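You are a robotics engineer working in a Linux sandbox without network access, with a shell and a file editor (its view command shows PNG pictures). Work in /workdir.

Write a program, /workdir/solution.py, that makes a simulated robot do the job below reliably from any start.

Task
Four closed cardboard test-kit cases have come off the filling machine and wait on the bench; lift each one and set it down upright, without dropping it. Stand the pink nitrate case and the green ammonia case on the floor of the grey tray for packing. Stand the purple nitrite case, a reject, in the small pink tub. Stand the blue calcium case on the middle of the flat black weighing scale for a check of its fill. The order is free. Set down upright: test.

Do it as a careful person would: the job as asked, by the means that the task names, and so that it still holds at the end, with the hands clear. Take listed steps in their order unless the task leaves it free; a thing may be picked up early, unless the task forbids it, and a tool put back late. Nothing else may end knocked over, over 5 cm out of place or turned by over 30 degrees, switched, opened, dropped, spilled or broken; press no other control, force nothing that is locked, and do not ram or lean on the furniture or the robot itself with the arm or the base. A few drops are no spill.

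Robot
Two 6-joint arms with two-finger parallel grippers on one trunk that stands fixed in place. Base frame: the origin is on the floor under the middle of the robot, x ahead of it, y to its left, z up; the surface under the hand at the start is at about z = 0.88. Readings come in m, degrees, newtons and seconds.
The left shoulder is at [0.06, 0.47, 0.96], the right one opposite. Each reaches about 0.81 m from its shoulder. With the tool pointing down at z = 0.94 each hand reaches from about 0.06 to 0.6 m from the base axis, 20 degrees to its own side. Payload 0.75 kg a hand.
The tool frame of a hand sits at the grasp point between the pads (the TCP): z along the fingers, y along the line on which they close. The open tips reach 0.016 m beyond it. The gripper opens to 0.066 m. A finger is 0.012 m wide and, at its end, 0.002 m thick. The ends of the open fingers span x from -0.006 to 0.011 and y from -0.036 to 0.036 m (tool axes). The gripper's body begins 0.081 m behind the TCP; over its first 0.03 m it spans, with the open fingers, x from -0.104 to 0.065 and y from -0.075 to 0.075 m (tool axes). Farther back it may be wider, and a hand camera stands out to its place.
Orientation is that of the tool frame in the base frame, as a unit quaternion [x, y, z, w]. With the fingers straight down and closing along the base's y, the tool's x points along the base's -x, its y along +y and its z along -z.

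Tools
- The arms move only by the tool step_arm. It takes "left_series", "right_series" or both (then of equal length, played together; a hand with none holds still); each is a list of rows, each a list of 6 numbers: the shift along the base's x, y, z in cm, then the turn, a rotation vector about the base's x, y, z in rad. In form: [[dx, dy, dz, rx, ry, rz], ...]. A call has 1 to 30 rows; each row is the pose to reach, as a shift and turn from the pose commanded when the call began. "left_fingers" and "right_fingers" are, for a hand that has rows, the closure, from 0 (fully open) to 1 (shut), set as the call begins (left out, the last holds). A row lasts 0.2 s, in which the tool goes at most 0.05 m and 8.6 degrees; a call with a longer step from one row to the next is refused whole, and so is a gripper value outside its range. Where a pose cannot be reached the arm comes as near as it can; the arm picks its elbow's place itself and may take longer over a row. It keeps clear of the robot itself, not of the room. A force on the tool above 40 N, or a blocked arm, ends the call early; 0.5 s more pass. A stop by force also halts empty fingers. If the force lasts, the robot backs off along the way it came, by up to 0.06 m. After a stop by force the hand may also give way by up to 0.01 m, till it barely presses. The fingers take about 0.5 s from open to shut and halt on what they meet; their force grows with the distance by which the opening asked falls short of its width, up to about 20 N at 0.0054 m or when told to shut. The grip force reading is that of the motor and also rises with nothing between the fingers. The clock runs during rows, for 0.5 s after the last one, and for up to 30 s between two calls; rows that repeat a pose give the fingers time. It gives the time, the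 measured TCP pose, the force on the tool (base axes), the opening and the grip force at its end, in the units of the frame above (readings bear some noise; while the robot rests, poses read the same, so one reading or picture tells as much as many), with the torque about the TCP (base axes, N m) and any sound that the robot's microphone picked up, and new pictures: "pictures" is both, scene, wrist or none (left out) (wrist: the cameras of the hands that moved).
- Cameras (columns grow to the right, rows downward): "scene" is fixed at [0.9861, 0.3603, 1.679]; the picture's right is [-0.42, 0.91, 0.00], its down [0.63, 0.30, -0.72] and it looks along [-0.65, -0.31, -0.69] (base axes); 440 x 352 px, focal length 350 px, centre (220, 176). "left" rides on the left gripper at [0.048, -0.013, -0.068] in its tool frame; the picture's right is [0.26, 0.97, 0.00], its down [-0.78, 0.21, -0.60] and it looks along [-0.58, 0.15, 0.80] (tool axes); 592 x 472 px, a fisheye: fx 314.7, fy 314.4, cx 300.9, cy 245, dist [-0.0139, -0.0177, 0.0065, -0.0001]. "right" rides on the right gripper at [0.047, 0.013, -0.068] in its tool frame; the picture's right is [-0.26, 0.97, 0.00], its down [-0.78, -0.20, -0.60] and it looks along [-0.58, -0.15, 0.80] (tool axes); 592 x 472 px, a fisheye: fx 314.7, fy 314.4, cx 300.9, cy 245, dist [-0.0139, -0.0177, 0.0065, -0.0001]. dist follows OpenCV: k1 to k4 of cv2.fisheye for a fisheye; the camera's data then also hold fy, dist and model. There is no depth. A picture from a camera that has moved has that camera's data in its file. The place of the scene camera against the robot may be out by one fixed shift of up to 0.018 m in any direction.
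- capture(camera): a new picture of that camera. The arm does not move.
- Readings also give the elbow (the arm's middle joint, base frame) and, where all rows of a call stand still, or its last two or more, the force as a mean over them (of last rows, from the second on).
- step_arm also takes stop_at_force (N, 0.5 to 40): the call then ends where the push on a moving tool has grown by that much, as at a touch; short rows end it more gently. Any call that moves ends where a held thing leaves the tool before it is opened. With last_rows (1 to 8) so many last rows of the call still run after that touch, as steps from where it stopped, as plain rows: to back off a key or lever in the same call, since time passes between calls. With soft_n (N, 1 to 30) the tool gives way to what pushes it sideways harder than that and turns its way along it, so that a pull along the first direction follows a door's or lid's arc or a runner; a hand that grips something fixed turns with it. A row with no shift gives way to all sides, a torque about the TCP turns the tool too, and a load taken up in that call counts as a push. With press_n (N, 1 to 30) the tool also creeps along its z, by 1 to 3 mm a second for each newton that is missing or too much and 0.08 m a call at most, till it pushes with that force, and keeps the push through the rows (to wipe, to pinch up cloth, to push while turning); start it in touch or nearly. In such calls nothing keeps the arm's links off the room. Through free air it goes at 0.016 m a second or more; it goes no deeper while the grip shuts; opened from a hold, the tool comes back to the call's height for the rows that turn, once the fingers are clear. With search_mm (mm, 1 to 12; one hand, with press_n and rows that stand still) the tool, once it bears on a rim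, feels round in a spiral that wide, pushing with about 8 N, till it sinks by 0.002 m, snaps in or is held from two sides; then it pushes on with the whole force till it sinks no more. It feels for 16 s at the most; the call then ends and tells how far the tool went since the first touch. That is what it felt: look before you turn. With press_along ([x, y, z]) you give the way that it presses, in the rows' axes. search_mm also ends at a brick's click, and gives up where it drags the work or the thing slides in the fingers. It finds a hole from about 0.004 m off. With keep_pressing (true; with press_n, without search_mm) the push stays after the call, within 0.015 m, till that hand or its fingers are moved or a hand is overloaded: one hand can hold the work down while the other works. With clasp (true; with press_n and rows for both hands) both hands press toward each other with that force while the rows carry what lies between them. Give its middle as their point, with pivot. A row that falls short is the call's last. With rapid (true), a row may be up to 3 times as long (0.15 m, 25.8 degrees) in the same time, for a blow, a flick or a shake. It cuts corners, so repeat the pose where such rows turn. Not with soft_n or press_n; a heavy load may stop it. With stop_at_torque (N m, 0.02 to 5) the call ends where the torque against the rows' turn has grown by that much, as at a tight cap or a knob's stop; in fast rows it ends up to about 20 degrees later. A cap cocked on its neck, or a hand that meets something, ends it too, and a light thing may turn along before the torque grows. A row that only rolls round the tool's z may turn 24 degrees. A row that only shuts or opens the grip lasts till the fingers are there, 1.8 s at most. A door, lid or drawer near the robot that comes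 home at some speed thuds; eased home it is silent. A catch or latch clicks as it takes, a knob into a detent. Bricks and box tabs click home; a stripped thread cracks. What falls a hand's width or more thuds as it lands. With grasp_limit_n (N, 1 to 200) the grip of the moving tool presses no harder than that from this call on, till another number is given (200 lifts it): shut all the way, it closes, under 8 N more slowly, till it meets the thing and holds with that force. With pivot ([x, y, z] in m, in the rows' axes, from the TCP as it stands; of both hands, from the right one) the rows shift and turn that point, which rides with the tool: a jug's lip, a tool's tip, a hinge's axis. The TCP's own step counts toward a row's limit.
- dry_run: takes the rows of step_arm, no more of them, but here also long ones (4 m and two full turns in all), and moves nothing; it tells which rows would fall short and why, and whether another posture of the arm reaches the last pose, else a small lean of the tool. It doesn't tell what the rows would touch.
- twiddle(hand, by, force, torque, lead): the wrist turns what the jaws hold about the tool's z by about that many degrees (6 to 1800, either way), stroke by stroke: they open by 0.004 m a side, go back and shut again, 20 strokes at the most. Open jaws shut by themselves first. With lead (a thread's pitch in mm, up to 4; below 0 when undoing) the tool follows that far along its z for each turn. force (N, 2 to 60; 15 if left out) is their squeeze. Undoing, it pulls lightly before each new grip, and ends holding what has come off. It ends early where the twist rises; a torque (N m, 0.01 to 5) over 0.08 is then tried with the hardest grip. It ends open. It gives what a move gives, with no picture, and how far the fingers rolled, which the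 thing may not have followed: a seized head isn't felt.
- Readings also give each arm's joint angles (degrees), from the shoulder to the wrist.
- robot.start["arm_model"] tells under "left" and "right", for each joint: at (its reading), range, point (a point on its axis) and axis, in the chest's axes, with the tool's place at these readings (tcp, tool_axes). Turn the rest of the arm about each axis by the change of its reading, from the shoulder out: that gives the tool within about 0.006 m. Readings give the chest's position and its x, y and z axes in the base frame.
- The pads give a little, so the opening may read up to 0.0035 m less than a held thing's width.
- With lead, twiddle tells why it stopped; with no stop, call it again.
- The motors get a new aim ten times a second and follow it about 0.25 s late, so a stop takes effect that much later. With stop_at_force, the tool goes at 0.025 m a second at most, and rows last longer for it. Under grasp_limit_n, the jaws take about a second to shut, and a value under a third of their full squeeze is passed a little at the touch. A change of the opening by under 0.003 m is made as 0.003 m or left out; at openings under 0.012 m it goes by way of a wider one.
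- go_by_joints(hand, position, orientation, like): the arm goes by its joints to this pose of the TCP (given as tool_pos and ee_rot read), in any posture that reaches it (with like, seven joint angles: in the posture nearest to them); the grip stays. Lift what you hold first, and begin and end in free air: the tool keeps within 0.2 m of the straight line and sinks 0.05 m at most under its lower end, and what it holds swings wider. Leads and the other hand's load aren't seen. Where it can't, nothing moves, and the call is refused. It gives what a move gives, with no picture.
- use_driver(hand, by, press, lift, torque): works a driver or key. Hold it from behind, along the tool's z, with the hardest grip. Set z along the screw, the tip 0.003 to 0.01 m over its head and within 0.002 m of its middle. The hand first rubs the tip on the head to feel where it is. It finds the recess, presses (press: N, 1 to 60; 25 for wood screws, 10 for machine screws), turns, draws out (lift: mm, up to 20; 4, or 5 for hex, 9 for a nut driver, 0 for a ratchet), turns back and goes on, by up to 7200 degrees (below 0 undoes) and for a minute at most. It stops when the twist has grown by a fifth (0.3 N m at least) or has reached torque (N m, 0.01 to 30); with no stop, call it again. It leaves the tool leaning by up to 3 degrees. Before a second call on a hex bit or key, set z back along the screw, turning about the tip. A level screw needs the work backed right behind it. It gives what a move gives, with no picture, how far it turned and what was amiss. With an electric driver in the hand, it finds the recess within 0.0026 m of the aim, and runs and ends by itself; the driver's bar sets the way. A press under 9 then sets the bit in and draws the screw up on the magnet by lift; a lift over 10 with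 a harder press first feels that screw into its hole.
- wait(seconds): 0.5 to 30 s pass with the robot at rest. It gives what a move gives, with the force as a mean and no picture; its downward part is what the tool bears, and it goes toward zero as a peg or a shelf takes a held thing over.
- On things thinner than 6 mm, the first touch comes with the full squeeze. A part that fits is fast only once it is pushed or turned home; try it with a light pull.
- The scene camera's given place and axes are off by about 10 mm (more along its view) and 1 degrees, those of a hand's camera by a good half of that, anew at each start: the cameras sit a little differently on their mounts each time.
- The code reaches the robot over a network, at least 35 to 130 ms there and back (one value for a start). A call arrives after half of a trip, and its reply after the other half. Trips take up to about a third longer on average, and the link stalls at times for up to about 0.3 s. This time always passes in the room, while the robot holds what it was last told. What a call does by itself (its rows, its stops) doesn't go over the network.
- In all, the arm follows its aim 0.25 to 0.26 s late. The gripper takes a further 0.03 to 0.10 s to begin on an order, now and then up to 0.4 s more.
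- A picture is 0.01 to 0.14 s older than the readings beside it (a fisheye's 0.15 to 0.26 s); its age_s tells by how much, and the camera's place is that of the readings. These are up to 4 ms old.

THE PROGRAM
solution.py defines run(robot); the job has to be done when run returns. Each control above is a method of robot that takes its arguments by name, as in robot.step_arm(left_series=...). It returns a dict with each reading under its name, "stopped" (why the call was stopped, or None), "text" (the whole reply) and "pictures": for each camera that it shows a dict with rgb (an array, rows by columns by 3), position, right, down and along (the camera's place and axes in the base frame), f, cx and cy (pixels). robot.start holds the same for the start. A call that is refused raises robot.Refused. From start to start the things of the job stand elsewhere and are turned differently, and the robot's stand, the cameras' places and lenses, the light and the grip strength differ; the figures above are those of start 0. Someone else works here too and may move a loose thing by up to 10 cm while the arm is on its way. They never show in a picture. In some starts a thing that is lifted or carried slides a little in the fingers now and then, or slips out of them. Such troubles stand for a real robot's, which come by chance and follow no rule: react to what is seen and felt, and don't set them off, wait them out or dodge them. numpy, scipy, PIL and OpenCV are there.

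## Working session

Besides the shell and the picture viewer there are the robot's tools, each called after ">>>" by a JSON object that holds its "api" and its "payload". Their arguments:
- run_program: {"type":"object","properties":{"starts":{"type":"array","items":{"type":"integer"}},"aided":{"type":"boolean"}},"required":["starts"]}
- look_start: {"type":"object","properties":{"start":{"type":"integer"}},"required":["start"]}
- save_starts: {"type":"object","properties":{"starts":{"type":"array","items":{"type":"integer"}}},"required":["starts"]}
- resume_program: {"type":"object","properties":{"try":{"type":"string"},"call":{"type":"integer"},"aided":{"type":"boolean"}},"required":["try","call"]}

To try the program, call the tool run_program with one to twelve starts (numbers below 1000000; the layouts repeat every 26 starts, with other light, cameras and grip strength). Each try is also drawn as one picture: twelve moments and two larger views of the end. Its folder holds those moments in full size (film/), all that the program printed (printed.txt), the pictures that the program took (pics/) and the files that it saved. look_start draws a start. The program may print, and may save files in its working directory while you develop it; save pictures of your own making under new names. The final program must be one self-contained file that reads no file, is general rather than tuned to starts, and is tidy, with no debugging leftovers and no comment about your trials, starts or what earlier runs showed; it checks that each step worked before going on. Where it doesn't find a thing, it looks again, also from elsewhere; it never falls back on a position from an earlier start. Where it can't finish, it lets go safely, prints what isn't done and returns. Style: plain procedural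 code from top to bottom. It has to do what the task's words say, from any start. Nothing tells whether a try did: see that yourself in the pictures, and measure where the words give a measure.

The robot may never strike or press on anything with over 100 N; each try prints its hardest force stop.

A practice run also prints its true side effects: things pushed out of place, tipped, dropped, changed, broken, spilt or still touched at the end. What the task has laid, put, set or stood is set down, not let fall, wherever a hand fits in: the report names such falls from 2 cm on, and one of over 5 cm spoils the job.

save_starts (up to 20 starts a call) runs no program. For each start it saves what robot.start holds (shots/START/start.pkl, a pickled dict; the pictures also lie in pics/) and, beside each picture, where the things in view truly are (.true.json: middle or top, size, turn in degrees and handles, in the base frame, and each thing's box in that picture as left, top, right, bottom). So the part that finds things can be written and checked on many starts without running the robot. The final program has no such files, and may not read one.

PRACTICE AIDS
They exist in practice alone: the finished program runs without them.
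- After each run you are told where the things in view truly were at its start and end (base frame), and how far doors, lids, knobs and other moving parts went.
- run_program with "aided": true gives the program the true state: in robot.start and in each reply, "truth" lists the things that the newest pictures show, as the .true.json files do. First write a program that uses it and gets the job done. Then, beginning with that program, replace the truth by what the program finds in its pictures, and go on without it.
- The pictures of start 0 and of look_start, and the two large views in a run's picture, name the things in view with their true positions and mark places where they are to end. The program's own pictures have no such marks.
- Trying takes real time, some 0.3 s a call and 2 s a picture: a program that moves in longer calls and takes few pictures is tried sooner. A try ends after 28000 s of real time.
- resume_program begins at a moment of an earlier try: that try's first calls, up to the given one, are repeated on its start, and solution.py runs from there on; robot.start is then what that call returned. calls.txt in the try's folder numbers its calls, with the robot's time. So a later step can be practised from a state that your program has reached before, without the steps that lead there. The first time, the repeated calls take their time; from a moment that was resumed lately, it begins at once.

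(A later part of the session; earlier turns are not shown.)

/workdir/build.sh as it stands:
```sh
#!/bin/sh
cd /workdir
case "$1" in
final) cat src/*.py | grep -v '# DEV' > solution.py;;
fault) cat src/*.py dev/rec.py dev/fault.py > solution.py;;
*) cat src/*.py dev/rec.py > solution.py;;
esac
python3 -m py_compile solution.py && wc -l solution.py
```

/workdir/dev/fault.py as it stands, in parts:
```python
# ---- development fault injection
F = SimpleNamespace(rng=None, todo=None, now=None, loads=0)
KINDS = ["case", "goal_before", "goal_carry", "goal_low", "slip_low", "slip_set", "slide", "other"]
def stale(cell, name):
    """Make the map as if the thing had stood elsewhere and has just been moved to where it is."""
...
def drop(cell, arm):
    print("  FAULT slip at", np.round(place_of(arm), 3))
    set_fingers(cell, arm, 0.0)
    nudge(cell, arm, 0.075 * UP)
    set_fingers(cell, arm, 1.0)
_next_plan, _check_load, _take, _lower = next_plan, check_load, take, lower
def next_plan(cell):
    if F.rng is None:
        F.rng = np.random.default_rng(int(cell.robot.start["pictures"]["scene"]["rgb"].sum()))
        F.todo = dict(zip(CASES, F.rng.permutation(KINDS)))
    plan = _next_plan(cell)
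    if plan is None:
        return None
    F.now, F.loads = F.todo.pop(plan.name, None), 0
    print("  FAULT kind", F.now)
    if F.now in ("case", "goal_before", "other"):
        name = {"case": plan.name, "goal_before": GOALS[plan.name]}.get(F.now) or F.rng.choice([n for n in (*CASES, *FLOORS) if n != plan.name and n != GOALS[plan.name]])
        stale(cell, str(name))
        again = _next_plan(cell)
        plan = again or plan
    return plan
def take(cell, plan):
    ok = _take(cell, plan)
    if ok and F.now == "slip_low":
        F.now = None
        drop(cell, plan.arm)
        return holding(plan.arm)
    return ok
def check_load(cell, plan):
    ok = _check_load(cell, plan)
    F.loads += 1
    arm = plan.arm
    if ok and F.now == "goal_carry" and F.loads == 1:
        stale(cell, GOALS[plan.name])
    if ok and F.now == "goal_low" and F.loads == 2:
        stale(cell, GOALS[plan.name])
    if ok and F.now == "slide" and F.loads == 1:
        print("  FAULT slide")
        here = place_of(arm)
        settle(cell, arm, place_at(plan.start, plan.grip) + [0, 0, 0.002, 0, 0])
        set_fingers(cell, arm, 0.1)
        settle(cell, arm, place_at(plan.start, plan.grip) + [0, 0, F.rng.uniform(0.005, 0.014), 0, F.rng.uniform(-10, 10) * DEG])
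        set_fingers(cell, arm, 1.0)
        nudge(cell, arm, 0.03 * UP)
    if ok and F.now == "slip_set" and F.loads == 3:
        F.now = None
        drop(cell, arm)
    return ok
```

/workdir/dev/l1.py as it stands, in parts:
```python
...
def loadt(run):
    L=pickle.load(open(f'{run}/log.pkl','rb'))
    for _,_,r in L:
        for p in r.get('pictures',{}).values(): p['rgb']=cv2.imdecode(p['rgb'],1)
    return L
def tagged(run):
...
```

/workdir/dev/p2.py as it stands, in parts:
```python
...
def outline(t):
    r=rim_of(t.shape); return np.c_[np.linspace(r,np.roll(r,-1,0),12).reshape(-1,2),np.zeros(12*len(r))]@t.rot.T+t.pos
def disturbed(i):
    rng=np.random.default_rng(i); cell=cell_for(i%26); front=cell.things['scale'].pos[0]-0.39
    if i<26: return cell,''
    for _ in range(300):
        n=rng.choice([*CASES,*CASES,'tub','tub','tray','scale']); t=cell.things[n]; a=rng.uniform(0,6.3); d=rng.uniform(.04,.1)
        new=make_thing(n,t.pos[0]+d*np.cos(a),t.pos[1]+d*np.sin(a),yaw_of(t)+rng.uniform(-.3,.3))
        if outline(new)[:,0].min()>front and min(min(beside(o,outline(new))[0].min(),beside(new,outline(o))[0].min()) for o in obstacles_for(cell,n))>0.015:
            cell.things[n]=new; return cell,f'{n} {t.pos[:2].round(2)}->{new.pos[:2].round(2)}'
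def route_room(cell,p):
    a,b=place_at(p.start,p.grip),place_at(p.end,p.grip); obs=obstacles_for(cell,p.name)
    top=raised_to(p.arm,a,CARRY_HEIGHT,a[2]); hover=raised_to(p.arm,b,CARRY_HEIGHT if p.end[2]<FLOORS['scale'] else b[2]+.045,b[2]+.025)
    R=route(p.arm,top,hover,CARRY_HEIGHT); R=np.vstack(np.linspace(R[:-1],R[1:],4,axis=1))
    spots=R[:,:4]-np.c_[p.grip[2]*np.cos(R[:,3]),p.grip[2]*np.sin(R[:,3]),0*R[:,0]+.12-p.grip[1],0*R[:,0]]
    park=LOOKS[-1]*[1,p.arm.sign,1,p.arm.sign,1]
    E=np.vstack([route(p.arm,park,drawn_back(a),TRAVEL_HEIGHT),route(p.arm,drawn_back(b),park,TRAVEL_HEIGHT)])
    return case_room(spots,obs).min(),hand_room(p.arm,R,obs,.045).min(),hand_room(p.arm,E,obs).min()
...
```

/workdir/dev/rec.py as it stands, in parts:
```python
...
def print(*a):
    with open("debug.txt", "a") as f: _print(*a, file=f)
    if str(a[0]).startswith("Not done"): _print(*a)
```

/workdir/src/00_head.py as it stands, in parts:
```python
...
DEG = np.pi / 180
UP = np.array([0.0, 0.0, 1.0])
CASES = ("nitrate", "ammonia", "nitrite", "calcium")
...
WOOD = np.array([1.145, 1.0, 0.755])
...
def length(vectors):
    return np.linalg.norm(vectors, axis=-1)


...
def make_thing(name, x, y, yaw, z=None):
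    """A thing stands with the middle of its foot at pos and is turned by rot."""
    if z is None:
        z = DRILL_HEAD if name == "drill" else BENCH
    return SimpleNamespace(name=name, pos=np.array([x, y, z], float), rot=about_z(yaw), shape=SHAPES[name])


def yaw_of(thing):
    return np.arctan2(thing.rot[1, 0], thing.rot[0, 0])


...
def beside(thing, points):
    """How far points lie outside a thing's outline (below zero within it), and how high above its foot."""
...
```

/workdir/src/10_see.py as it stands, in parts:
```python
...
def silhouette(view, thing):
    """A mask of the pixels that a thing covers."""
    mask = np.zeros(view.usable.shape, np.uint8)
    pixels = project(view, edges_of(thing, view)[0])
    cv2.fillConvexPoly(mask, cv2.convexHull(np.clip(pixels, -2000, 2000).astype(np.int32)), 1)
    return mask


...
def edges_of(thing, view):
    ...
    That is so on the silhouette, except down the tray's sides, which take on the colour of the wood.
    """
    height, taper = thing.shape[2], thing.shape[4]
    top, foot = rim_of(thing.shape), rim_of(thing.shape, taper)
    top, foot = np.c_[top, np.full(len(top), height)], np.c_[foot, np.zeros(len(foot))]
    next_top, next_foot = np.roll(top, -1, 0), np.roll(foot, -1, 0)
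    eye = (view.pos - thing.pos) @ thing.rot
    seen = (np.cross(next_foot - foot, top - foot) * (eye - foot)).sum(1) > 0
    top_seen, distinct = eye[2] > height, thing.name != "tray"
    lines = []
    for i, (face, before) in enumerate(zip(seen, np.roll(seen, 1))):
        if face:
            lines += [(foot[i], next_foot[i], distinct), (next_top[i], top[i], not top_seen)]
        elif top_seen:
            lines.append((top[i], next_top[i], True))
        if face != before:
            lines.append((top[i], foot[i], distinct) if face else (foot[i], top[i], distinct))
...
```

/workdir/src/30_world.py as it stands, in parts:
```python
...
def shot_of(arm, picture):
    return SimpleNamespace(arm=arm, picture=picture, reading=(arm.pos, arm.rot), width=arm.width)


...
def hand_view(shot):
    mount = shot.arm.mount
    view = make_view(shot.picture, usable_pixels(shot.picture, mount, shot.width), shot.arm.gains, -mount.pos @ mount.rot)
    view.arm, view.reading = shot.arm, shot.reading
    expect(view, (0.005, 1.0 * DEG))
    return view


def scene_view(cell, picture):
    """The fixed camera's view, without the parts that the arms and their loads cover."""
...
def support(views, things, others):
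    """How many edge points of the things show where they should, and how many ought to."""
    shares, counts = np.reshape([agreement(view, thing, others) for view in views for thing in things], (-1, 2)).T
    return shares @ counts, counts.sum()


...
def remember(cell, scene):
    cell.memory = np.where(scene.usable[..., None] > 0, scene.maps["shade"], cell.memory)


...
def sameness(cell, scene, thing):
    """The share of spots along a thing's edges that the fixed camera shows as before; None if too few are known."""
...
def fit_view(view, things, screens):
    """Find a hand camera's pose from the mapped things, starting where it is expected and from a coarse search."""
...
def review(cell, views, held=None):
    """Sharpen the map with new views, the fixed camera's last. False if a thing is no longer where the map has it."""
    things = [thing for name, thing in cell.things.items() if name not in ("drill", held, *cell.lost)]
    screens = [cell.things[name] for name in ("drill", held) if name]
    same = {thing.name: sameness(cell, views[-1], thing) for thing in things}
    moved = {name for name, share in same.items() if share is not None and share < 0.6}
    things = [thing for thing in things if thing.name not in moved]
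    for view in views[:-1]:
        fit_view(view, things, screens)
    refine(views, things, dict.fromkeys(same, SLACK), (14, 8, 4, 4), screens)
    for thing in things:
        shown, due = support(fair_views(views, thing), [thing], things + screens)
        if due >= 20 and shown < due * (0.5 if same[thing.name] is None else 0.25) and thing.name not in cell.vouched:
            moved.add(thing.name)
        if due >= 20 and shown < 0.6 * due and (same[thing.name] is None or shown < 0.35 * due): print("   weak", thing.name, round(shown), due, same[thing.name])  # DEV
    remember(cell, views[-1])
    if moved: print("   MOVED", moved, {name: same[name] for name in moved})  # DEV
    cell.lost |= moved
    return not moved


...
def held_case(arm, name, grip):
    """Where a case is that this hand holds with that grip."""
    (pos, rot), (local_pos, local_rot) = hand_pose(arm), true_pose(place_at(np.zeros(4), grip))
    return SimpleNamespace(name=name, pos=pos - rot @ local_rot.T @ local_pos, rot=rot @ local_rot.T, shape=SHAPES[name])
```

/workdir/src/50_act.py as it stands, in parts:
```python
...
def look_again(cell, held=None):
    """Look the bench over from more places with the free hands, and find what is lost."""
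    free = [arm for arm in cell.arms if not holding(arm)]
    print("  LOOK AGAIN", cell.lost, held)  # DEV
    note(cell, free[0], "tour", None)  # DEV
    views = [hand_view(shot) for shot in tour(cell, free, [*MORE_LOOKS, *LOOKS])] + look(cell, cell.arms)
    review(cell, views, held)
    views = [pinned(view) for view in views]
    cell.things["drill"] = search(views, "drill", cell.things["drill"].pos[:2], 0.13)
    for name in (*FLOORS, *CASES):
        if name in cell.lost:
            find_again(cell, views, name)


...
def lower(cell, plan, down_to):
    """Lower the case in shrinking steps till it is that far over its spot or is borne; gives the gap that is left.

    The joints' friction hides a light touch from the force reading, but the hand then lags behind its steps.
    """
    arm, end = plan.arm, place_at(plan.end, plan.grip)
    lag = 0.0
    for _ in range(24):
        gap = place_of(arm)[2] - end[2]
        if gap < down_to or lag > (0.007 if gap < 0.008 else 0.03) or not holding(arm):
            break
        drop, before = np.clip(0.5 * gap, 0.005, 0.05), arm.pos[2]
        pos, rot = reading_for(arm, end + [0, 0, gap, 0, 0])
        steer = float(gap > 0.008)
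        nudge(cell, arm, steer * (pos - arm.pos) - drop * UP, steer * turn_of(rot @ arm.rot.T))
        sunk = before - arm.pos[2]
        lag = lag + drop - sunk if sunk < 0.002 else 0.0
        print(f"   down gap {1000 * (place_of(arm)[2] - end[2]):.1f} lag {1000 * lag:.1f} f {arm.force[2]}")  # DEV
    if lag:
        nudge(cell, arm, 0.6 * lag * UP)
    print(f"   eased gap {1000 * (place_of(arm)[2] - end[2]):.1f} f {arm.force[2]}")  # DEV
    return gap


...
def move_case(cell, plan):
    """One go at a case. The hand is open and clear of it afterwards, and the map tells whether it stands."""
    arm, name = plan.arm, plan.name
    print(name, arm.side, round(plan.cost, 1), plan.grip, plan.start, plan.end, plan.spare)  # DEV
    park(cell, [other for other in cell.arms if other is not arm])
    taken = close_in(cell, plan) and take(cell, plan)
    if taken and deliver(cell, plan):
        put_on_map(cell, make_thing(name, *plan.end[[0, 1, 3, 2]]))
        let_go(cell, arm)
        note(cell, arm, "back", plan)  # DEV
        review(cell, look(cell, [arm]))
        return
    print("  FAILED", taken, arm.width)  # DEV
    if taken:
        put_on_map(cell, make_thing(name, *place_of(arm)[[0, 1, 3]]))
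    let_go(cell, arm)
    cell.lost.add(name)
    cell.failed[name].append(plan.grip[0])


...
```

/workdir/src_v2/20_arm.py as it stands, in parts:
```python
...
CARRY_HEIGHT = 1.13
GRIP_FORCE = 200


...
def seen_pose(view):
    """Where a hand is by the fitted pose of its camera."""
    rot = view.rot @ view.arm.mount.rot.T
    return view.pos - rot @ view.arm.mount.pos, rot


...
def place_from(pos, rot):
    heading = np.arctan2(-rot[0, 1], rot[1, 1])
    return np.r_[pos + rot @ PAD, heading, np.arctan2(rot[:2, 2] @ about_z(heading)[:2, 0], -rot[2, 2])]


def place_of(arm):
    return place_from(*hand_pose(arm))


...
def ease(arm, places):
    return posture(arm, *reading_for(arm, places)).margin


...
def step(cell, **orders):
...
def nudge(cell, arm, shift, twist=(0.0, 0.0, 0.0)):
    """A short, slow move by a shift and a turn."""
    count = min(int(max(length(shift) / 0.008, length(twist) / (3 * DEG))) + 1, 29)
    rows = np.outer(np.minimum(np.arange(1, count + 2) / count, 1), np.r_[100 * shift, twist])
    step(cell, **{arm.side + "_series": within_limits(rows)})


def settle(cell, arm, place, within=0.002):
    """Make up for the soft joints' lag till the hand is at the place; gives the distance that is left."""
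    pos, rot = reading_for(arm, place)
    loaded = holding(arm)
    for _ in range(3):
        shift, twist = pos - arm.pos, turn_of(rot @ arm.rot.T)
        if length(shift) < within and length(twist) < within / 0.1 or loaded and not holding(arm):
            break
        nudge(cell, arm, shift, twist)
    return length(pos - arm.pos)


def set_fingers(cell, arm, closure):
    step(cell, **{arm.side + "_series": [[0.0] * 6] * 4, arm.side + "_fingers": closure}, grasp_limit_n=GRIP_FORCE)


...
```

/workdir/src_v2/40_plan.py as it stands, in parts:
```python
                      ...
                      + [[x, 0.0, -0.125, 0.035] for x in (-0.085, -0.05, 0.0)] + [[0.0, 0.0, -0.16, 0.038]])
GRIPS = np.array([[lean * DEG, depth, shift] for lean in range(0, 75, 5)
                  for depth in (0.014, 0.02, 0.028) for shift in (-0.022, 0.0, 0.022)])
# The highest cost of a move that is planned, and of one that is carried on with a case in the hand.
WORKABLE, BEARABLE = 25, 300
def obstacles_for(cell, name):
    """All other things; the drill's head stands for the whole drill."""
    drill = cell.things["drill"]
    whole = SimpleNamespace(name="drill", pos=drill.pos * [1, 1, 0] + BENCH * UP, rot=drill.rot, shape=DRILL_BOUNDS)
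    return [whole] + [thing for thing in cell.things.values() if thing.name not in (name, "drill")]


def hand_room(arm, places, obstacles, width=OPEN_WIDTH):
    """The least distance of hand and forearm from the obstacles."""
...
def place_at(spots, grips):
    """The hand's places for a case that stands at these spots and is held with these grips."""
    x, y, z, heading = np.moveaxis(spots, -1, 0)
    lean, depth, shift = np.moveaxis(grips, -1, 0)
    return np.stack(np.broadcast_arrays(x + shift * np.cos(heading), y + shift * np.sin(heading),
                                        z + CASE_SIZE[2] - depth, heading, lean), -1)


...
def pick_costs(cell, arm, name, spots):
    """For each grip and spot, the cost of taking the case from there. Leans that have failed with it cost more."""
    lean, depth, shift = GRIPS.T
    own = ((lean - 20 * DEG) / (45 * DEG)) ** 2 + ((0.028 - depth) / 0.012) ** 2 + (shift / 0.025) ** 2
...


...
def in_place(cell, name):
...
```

```bash
cd /workdir; cat > dev/z1.py <<'EOF'
from l1 import *
import lib; lib.print=lambda *a:None
run=sys.argv[1]
for i,(tag,plan,cell,arm,r) in enumerate(tagged(run)):
    if tag in('load','back') and plan['name']==sys.argv[2]:
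        v=hand_view(shot_of(arm,r['pictures'][arm.side])); p0=place_of(arm)
        things=[t for n,t in cell.things.items() if n!='drill' and (n!=plan['name'] or tag=='back')]
        scr=[held_case(arm,plan['name'],plan['grip'])] if tag=='load' else []
        if tag=='back': things=[t for t in things if t.name!=plan['name']]; scr=[cell.things[plan['name']]]
        fit_view(v,things,scr); print(i,tag,p0,1000*(place_from(*seen_pose(v))-p0),support([v],things,things+scr))
L=loadt(run); idx=[i for i,(n,kw,r) in enumerate(L) if n=='tag' and kw['tag']=='back' and kw['plan']['name']==sys.argv[2]][0]
side=L[idx][1]['side']
for n,kw,r in L[idx-9:idx]:
    if n=='step_arm': print(np.round(kw[side+'_series'][-1],2),np.round(r[side+'_tool_pos'],4),r[side+'_wrist_force'],r[side+'_joint angles'],r[side+'_width'],[ (k,r[k]) for k in r if 'sound' in k or 'hear' in k])
EOF
python3 dev/z1.py runs/008_start130 ammonia
```

```text
14 load [ 0.293  0.25   0.99  -0.18   0.418] [-1.846  0.774 -0.14   0.674  0.974] (np.float64(56.630255341529846), np.float64(79.0))
15 load [ 0.396  0.033  1.111 -0.15   0.447] [ 1.278 -1.609 -1.835  1.401  0.633] (np.float64(120.17665004730225), np.float64(165.0))
16 load [ 0.394  0.035  0.991 -0.15   0.45 ] [ 1.191 -0.717 -1.521  4.506  2.921] (np.float64(88.06773376464844), np.float64(106.0))
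17 back [ 0.368  0.038  1.035 -0.139  0.427] [-1.053  0.636 -2.454  0.477  6.341] (np.float64(216.19747215509415), np.float64(268.0))
[0. 0. 0. 0. 0. 0.] [0.396 0.038 0.997] [13.3, -20.9, 2.6] [58.4, 27.0, 0.0, 66.9, -18.8, 70.2, 54.0] 0.0443 []
[ 0.06  0.   -0.85  0.    0.    0.  ] [0.396 0.039 0.994] [9.7, -16.7, 2.5] [58.4, 26.9, 0.0, 67.7, -18.8, 69.5, 54.6] 0.0443 []
[ 0.06 -0.02 -0.67  0.01  0.   -0.  ] [0.396 0.039 0.989] [-2.9, 2.4, -5.2] [58.4, 26.9, 0.0, 68.7, -19.0, 68.6, 54.8] 0.0443 []
[ 0.07 -0.09 -0.5   0.01  0.01 -0.  ] [0.397 0.039 0.989] [0.6, -0.5, 1.4] [58.4, 26.9, 0.0, 68.6, -19.0, 68.6, 54.7] 0.0443 []
[ 0.04 -0.08 -0.5   0.01  0.01 -0.  ] [0.397 0.04  0.989] [-2.3, 2.0, 1.9] [58.2, 26.9, 0.0, 68.6, -18.9, 68.5, 54.6] 0.0443 []
[-0.05 -0.11 -0.5   0.01  0.01 -0.  ] [0.398 0.04  0.988] [-3.7, 4.7, 1.4] [58.2, 27.1, 0.0, 68.6, -18.8, 68.5, 54.6] 0.0443 []
[0.   0.   0.83 0.   0.   0.  ] [0.397 0.04  0.993] [-9.2, 14.7, -6.6] [58.2, 27.1, 0.0, 67.6, -18.6, 69.9, 54.1] 0.0443 []
[0. 0. 0. 0. 0. 0.] [0.397 0.04  0.993] [-2.1, 1.9, -1.0] [58.2, 27.1, 0.0, 67.5, -18.5, 69.9, 54.1] 0.066 []
[-3.07  0.39  6.49  0.    0.   -0.01] [0.37  0.041 1.04 ] [1.1, -0.5, -7.6] [61.0, 25.2, 0.0, 61.3, -18.5, 80.3, 53.5] 0.066 []
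```

```bash
cd /workdir; python3 - <<'EOF'
p='src/40_plan.py'; s=open(p).read()
s=s.replace('''GRIPS = np.array([[lean * DEG, depth, shift] for lean in range(0, 75, 5)
                  for depth in (0.014, 0.02, 0.028) for shift in (-0.022, 0.0, 0.022)])
''','''# A strong lean with the pads ahead of the middle would put the camera against the case.
GRIPS = np.array([[lean * DEG, depth, shift] for lean in range(0, 75, 5) for depth in (0.014, 0.02, 0.028)
                  for shift in (-0.022, 0.0, 0.022) if shift <= 0 or lean <= 30])
''')
open(p,'w').write(s)
p='src/50_act.py'; s=open(p).read()
s=s.replace('''    cell.lost.add(name)
    cell.failed[name].append(plan.grip[0])
''','''    if not cell.lost:
        cell.failed[name].append(plan.grip[0])
    cell.lost.add(name)
''')
s=s.replace("lag > (0.007 if gap < 0.008 else 0.03)","lag > np.interp(gap, [0.004, 0.015], [0.007, 0.03])")
s=s.replace('''    if lag:
        nudge(cell, arm, 0.6 * lag * UP)''','''    if lag > 0.005:
        nudge(cell, arm, (lag - 0.004) / 2 * UP)''')
open(p,'w').write(s)
p='src/20_arm.py'; s=open(p).read()
s=s.replace('''    """Make up for the soft joints' lag till the hand is at the place; gives the distance that is left."""''',
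'''    """Make up for the soft joints' lag till the hand is at the place or is blocked; gives the distance that is left."""''')
s=s.replace('''        nudge(cell, arm, shift, twist)
    return length(pos - arm.pos)''','''        nudge(cell, arm, shift, twist)
        if length(pos - arm.pos) > 0.02:
            break
    return length(pos - arm.pos)''')
open(p,'w').write(s)
p='src/10_see.py'; s=open(p).read()
s=s.replace("top_seen, distinct = eye[2] > height, thing.name","top_seen, distinct = eye[2] > height or not seen.any(), thing.name")
open(p,'w').write(s)
EOF
cat dev/p3.py dev/p2.py; python3 -c "
import scipy,numpy as np; print(scipy.__version__,np.__version__)
from scipy.spatial.transform import Rotation as R
print(R.from_rotvec(np.zeros((0,3))).as_matrix().shape)"
```

```text
from p2 import *
def one(i):
    cell,what=disturbed(i); out=[]; cell.lost=set(); cell.failed={n:[] for n in CASES}; cell.homes=[cell.things[n].pos for n in CASES]; t0=time.time()
    for _ in range(8):
        p=next_plan(cell)
        if not p: break
        out.append(f"{p.name[:7]}/{p.arm.side[0]} {p.cost:.1f}"+(f' SPARE {p.end.round(2)}' if p.spare else ''))
        cell.things[p.name]=make_thing(p.name,p.end[0],p.end[1],p.end[3],p.end[2])
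    return f'{i} {what} '+' | '.join(out)+f' {time.time()-t0:.0f}s '+str([n for n in CASES if not in_place(cell,n)])
if __name__=='__main__':
    print('\n'.join(Pool(2).map(one,[0,4,17,18,25,34,86,98,136,174])))
    c=cell_for(0); print([round(float(ease(c.arms[0],p)),3) for p in [*MORE_LOOKS,*LOOKS]])
from p1 import *
from multiprocessing import Pool
def outline(t):
    r=rim_of(t.shape); return np.c_[np.linspace(r,np.roll(r,-1,0),12).reshape(-1,2),np.zeros(12*len(r))]@t.rot.T+t.pos
def disturbed(i):
    rng=np.random.default_rng(i); cell=cell_for(i%26); front=cell.things['scale'].pos[0]-0.39
    if i<26: return cell,''
    for _ in range(300):
        n=rng.choice([*CASES,*CASES,'tub','tub','tray','scale']); t=cell.things[n]; a=rng.uniform(0,6.3); d=rng.uniform(.04,.1)
        new=make_thing(n,t.pos[0]+d*np.cos(a),t.pos[1]+d*np.sin(a),yaw_of(t)+rng.uniform(-.3,.3))
        if outline(new)[:,0].min()>front and min(min(beside(o,outline(new))[0].min(),beside(new,outline(o))[0].min()) for o in obstacles_for(cell,n))>0.015:
            cell.things[n]=new; return cell,f'{n} {t.pos[:2].round(2)}->{new.pos[:2].round(2)}'
def route_room(cell,p):
    a,b=place_at(p.start,p.grip),place_at(p.end,p.grip); obs=obstacles_for(cell,p.name)
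    top=raised_to(p.arm,a,CARRY_HEIGHT,a[2]); hover=raised_to(p.arm,b,CARRY_HEIGHT if p.end[2]<FLOORS['scale'] else b[2]+.045,b[2]+.025)
    R=route(p.arm,top,hover,CARRY_HEIGHT); R=np.vstack(np.linspace(R[:-1],R[1:],4,axis=1))
    spots=R[:,:4]-np.c_[p.grip[2]*np.cos(R[:,3]),p.grip[2]*np.sin(R[:,3]),0*R[:,0]+.12-p.grip[1],0*R[:,0]]
    park=LOOKS[-1]*[1,p.arm.sign,1,p.arm.sign,1]
    E=np.vstack([route(p.arm,park,drawn_back(a),TRAVEL_HEIGHT),route(p.arm,drawn_back(b),park,TRAVEL_HEIGHT)])
    return case_room(spots,obs).min(),hand_room(p.arm,R,obs,.045).min(),hand_room(p.arm,E,obs).min()
def one(i):
    cell,what=disturbed(i); todo=list(CASES); out=[]; flag=False
    while todo:
        plans=[p for n in todo for a in cell.arms for p in [direct_plan(cell,a,n)] if p and np.isfinite(p.cost)]
        if not plans: out.append('NONE '+str(todo)); flag=True; break
        p=min(plans,key=lambda p:p.cost-2*(p.name=='calcium')); todo.remove(p.name); r=np.array(route_room(cell,p))*1e3
        if r.min()<15 or p.cost>12: out.append(f"{p.name}/{p.arm.side[0]} {p.cost:.1f} room {r.round()}"); flag=True
        cell.things[p.name]=make_thing(p.name,p.end[0],p.end[1],p.end[3],p.end[2])
    return f'{i} {what} '+' | '.join(out) if flag else None
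if __name__=='__main__':
    R=Pool(2).map(one,range(int(sys.argv[1]))); print('\n'.join(r for r in R if r))
1.16.1 2.3.5
(0, 3, 3)
```

```bash
cd /workdir; cat dev/p1.py | head -12; cat > dev/p4.py <<'EOF'
from p2 import *
import lib; lib.print=lambda *a:None
def one(i):
    cell,what=disturbed(i); out=[]; flag=False; cell.lost=set(); cell.failed={n:[] for n in CASES}; cell.homes=[cell.things[n].pos for n in CASES]
    rng=np.random.default_rng(i+999)
    for n in CASES:
        t=cell.things[n]
        for _ in range(30):
            new=make_thing(n,*(t.pos[:2]+rng.uniform(-.02,.02,2)),rng.uniform(0,np.pi))
            if min(min(beside(o,outline(new))[0].min(),beside(new,outline(o))[0].min()) for o in obstacles_for(cell,n))>0.02: cell.things[n]=new; break
    for _ in range(8):
        p=next_plan(cell)
        if not p: break
        r=np.array(route_room(cell,p))*1e3
        if r.min()<15 or p.cost>15: flag=True; out.append(f"{p.name}/{p.arm.side[0]} {p.cost:.1f} room {r.round()}"+(' SPARE' if p.spare else ''))
        cell.things[p.name]=make_thing(p.name,p.end[0],p.end[1],p.end[3],p.end[2])
    left=[(n,cell.things[n].pos[:2].round(2).tolist(),round(yaw_of(cell.things[n])/DEG)) for n in CASES if not in_place(cell,n)]
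    return f'{i} {what} '+' | '.join(out)+f' {left}' if flag or left else None
if __name__=='__main__':
    R=Pool(2).map(one,range(int(sys.argv[1]),int(sys.argv[2])),1); print('\n'.join(r for r in R if r))
EOF
time OMP_NUM_THREADS=1 python3 dev/p4.py 0 160
```

```text
from lib import *
def cell_for(s):
    st=pickle.load(open(f'shots/{s}/start.pkl','rb'))
    cell=SimpleNamespace(arms=[make_arm(a,st) for a in('left','right')],things=true_things(s))
    if 'drill' not in cell.things: cell.things['drill']=make_thing('drill',cell.things['scale'].pos[0]-.012,cell.things['scale'].pos[1]+.294,75*DEG)
    return cell
if __name__=='__main__':
  for s in range(26):
    cell=cell_for(s); t0=time.time()
    if len(cell.things)<8: print(s,'missing',set(SHAPES)-set(cell.things)); continue
    todo=list(CASES); out=[]
    while todo:
34 scale [ 0.69 -0.05]->[ 0.78 -0.05]  [('calcium', [0.52, -0.42], 7)]
66 nitrite [0.39 0.38]->[0.37 0.42] nitrate/r 1.6 room [ 6. 85. 61.] []
82 nitrate [ 0.29 -0.3 ]->[ 0.34 -0.31]  [('calcium', [0.51, -0.16], 127)]
112 nitrite [0.43 0.34]->[0.4  0.41] calcium/r 16.1 room [45. 85. 79.] []
real	3m11.936s
user	6m8.906s
sys	0m8.941s
```

```bash
cd /workdir; cat > dev/p5.py <<'EOF'
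from p4 import *
import p4
_np=next_plan
def spy(cell):
    p=_np(cell)
    print(p and (p.name,p.arm.side,round(p.cost,1),p.grip,p.start,p.end))
    if p is None:
        for n,t in cell.things.items(): print(n,t.pos,round(yaw_of(t)/DEG))
        for n in CASES:
            if not in_place(cell,n):
                c=cell.things[n]
                for a in cell.arms:
                    st=np.array([[*c.pos,yaw_of(c)+f] for f in(0,np.pi)]); P=pick_costs(cell,a,n,st); k=np.unravel_index(P.argmin(),P.shape)
                    pl=place_at(st[None],GRIPS[:,None]); e=ease(a,pl); print(a.side,P.min(),GRIPS[k[0]],'ease',e.max(0),'room',hand_room(a,pl,obstacles_for(cell,n)).max(0))
    return p
p4.next_plan=spy
for i in sys.argv[1:]: print(p4.one(int(i)))
EOF
python3 dev/p5.py 82 66
```

```text
('ammonia', 'left', np.float64(0.4), array([0.349, 0.028, 0.   ]), array([0.265, 0.318, 0.88 , 0.663]), array([0.305, 0.051, 0.883, 4.695]))
('nitrite', 'left', np.float64(0.7), array([0.349, 0.028, 0.   ]), array([0.384, 0.459, 0.88 , 6.128]), array([0.442, 0.298, 0.883, 6.248]))
('nitrate', 'right', np.float64(1.6), array([0.698, 0.02 , 0.   ]), array([ 0.337, -0.297,  0.88 ,  1.054]), array([0.425, 0.049, 0.883, 1.204]))
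None
nitrate [0.425 0.049 0.883] 69
ammonia [0.305 0.051 0.883] -91
nitrite [0.442 0.298 0.883] -2
calcium [ 0.505 -0.161  0.88 ] 127
scale [0.64 0.05 0.88] 180
tray [0.365 0.05  0.88 ] -1
tub [0.442 0.298 0.88 ] 178
drill [0.628 0.344 1.06 ] 75
left 1072.371598624298 [ 1.134  0.028 -0.022] ease [-0.176  0.014] room [0.055 0.059]
right 32000000.000000007 [0.349 0.028 0.   ] ease [0.018 0.024] room [0.116 0.106]
82 nitrate [ 0.29 -0.3 ]->[ 0.34 -0.31]  [('calcium', [0.51, -0.16], 127)]
('ammonia', 'left', np.float64(0.5), array([0.349, 0.028, 0.   ]), array([0.296, 0.243, 0.88 , 0.782]), array([ 0.297, -0.017,  0.883,  4.695]))
('nitrite', 'left', np.float64(0.6), array([0.349, 0.028, 0.   ]), array([0.386, 0.41 , 0.88 , 4.849]), array([0.463, 0.213, 0.883, 0.14 ]))
('nitrate', 'right', np.float64(1.6), array([0.436, 0.028, 0.   ]), array([ 0.439, -0.332,  0.88 ,  2.657]), array([ 0.417, -0.019,  0.883,  7.487]))
('calcium', 'right', np.float64(1.2), array([0.96 , 0.028, 0.   ]), array([ 0.457, -0.215,  0.88 ,  1.6  ]), array([0.622, 0.   , 0.898, 7.156]))
None
nitrate [ 0.417 -0.019  0.883] 69
ammonia [ 0.297 -0.017  0.883] -91
nitrite [0.463 0.213 0.883] 8
calcium [0.622 0.    0.898] 50
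scale [0.64 0.   0.88] 180
tray [ 0.357 -0.018  0.88 ] 179
tub [0.463 0.213 0.88 ] -172
drill [0.628 0.294 1.06 ] 75
66 nitrite [0.39 0.38]->[0.37 0.42] nitrate/r 1.6 room [ 6. 85. 61.] []
```

```bash
cd /workdir; cat > dev/c2.py <<'EOF'
from l1 import *
import lib; lib.print=lambda *a:None
for run in sorted(glob.glob('runs/008_*')+glob.glob('runs/010_*')):
    out=[]; mem=None
    for tag,plan,cell,arm,r in tagged(run):
        if 'scene' not in r.get('pictures',{}): continue
        v=scene_view(cell,r['pictures']['scene'])
        if mem is None: cell.memory=mem=np.zeros(v.maps['shade'].shape,np.float32)
        else: out.append(sameness(cell,v,cell.things['drill']))
        remember(cell,v)
    k=[o for o in out if o is not None]; print(run[-3:],len(k),len(out),np.round(sorted(k)[:3],2),end=' | ')
EOF
python3 dev/c2.py
```

```text
122 38 38 [1. 1. 1.] | 123 24 24 [0.97 0.97 1.  ] | 124 24 24 [0.94 1.   1.  ] | 125 24 24 [0.97 0.97 1.  ] | 126 24 24 [0.8  0.89 1.  ] | 127 24 24 [0.85 0.92 1.  ] | 128 24 24 [0.91 0.91 1.  ] | 129 24 24 [1. 1. 1.] | 130 24 24 [0.89 0.92 1.  ] | 131 24 24 [0.92 0.97 1.  ] | 132 24 24 [0.81 1.   1.  ] | 134 24 24 [1. 1. 1.] | 135 29 29 [1. 1. 1.] | 136 30 30 [1. 1. 1.] | 137 38 38 [0.81 0.92 1.  ] | 138 32 32 [1. 1. 1.] | 139 27 27 [0.89 0.97 1.  ] | 140 28 28 [0.85 0.91 0.95] | 
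```

```bash
cd /workdir; python3 - <<'EOF'
p='src/30_world.py'; s=open(p).read()
s=s.replace('''    things = [thing for name, thing in cell.things.items() if name not in ("drill", held, *cell.lost)]
    screens''','''    things = [thing for name, thing in cell.things.items() if name not in (held, *cell.lost)]
    screens''')
s=s.replace("things = [thing for thing in things if thing.name not in moved]",'things = [thing for thing in things if thing.name not in ("drill", *moved)]')
open(p,'w').write(s)
p='src/50_act.py'; s=open(p).read()
s=s.replace('''cell.things["drill"].pos[:2], 0.13)
''','''cell.things["drill"].pos[:2], 0.13)
    cell.lost.discard("drill")
''')
open(p,'w').write(s)
p='src/20_arm.py'; s=open(p).read()
s=s.replace("GRIP_FORCE = 200\n","").replace(", grasp_limit_n=GRIP_FORCE)",")")
open(p,'w').write(s)
p='dev/fault.py'; s=open(p).read()
s=s.replace('''    set_fingers(cell, arm, 0.0)
    nudge(cell, arm, 0.075 * UP)
''','''    step(cell, **{arm.side + "_series": [[0.0] * 6] * 3, arm.side + "_fingers": 0.2})
    nudge(cell, arm, F.clear * UP)
''').replace("loads=0)","loads=0, clear=0.02)")
s=s.replace('KINDS = ["case", "goal_before", "goal_carry", "goal_low", "slip_low", "slip_set", "slide", "other"]','KINDS = ["case", "case_late", "goal_carry", "goal_low", "slip_low", "slip_lift", "slide", "slide", "drill"]')
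s=s.replace('''    if F.now in ("case",''','''    if F.now == "drill":
        t = cell.things["drill"]; cell.memory[cv2.dilate(silhouette(cell.scene, t), np.ones((9, 9))) > 0] = np.sqrt(WOOD)
        cell.things["drill"] = make_thing("drill", t.pos[0] + 0.03, t.pos[1] + 0.05, yaw_of(t)); print("  FAULT drill", t.pos)
    if F.now in ("case",''')
s=s.replace('''def take(cell, plan):
''','''_review = review
def review(cell, views, held=None):
    ok = _review(cell, views, held)
    if ok and F.now == "case_late" and F.name:
        stale(cell, F.name); F.now = None
    return ok
def take(cell, plan):
''')
s=s.replace('''    print("  FAULT kind", F.now)''','''    F.name = plan.name
    print("  FAULT kind", F.now)''')
s=s.replace('''    if ok and F.now == "slide" and''','''    if ok and F.now == "slip_lift" and F.loads == 1:
        F.now = None
        nudge(cell, arm, 0.025 * UP)
        drop(cell, arm)
    if ok and F.now == "slide" and''')
s=s.replace("F.rng.uniform(-10, 10) * DEG","F.rng.uniform(-15, 15) * DEG")
open(p,'w').write(s)
EOF
./build.sh fault
```

```text
1457 solution.py
```

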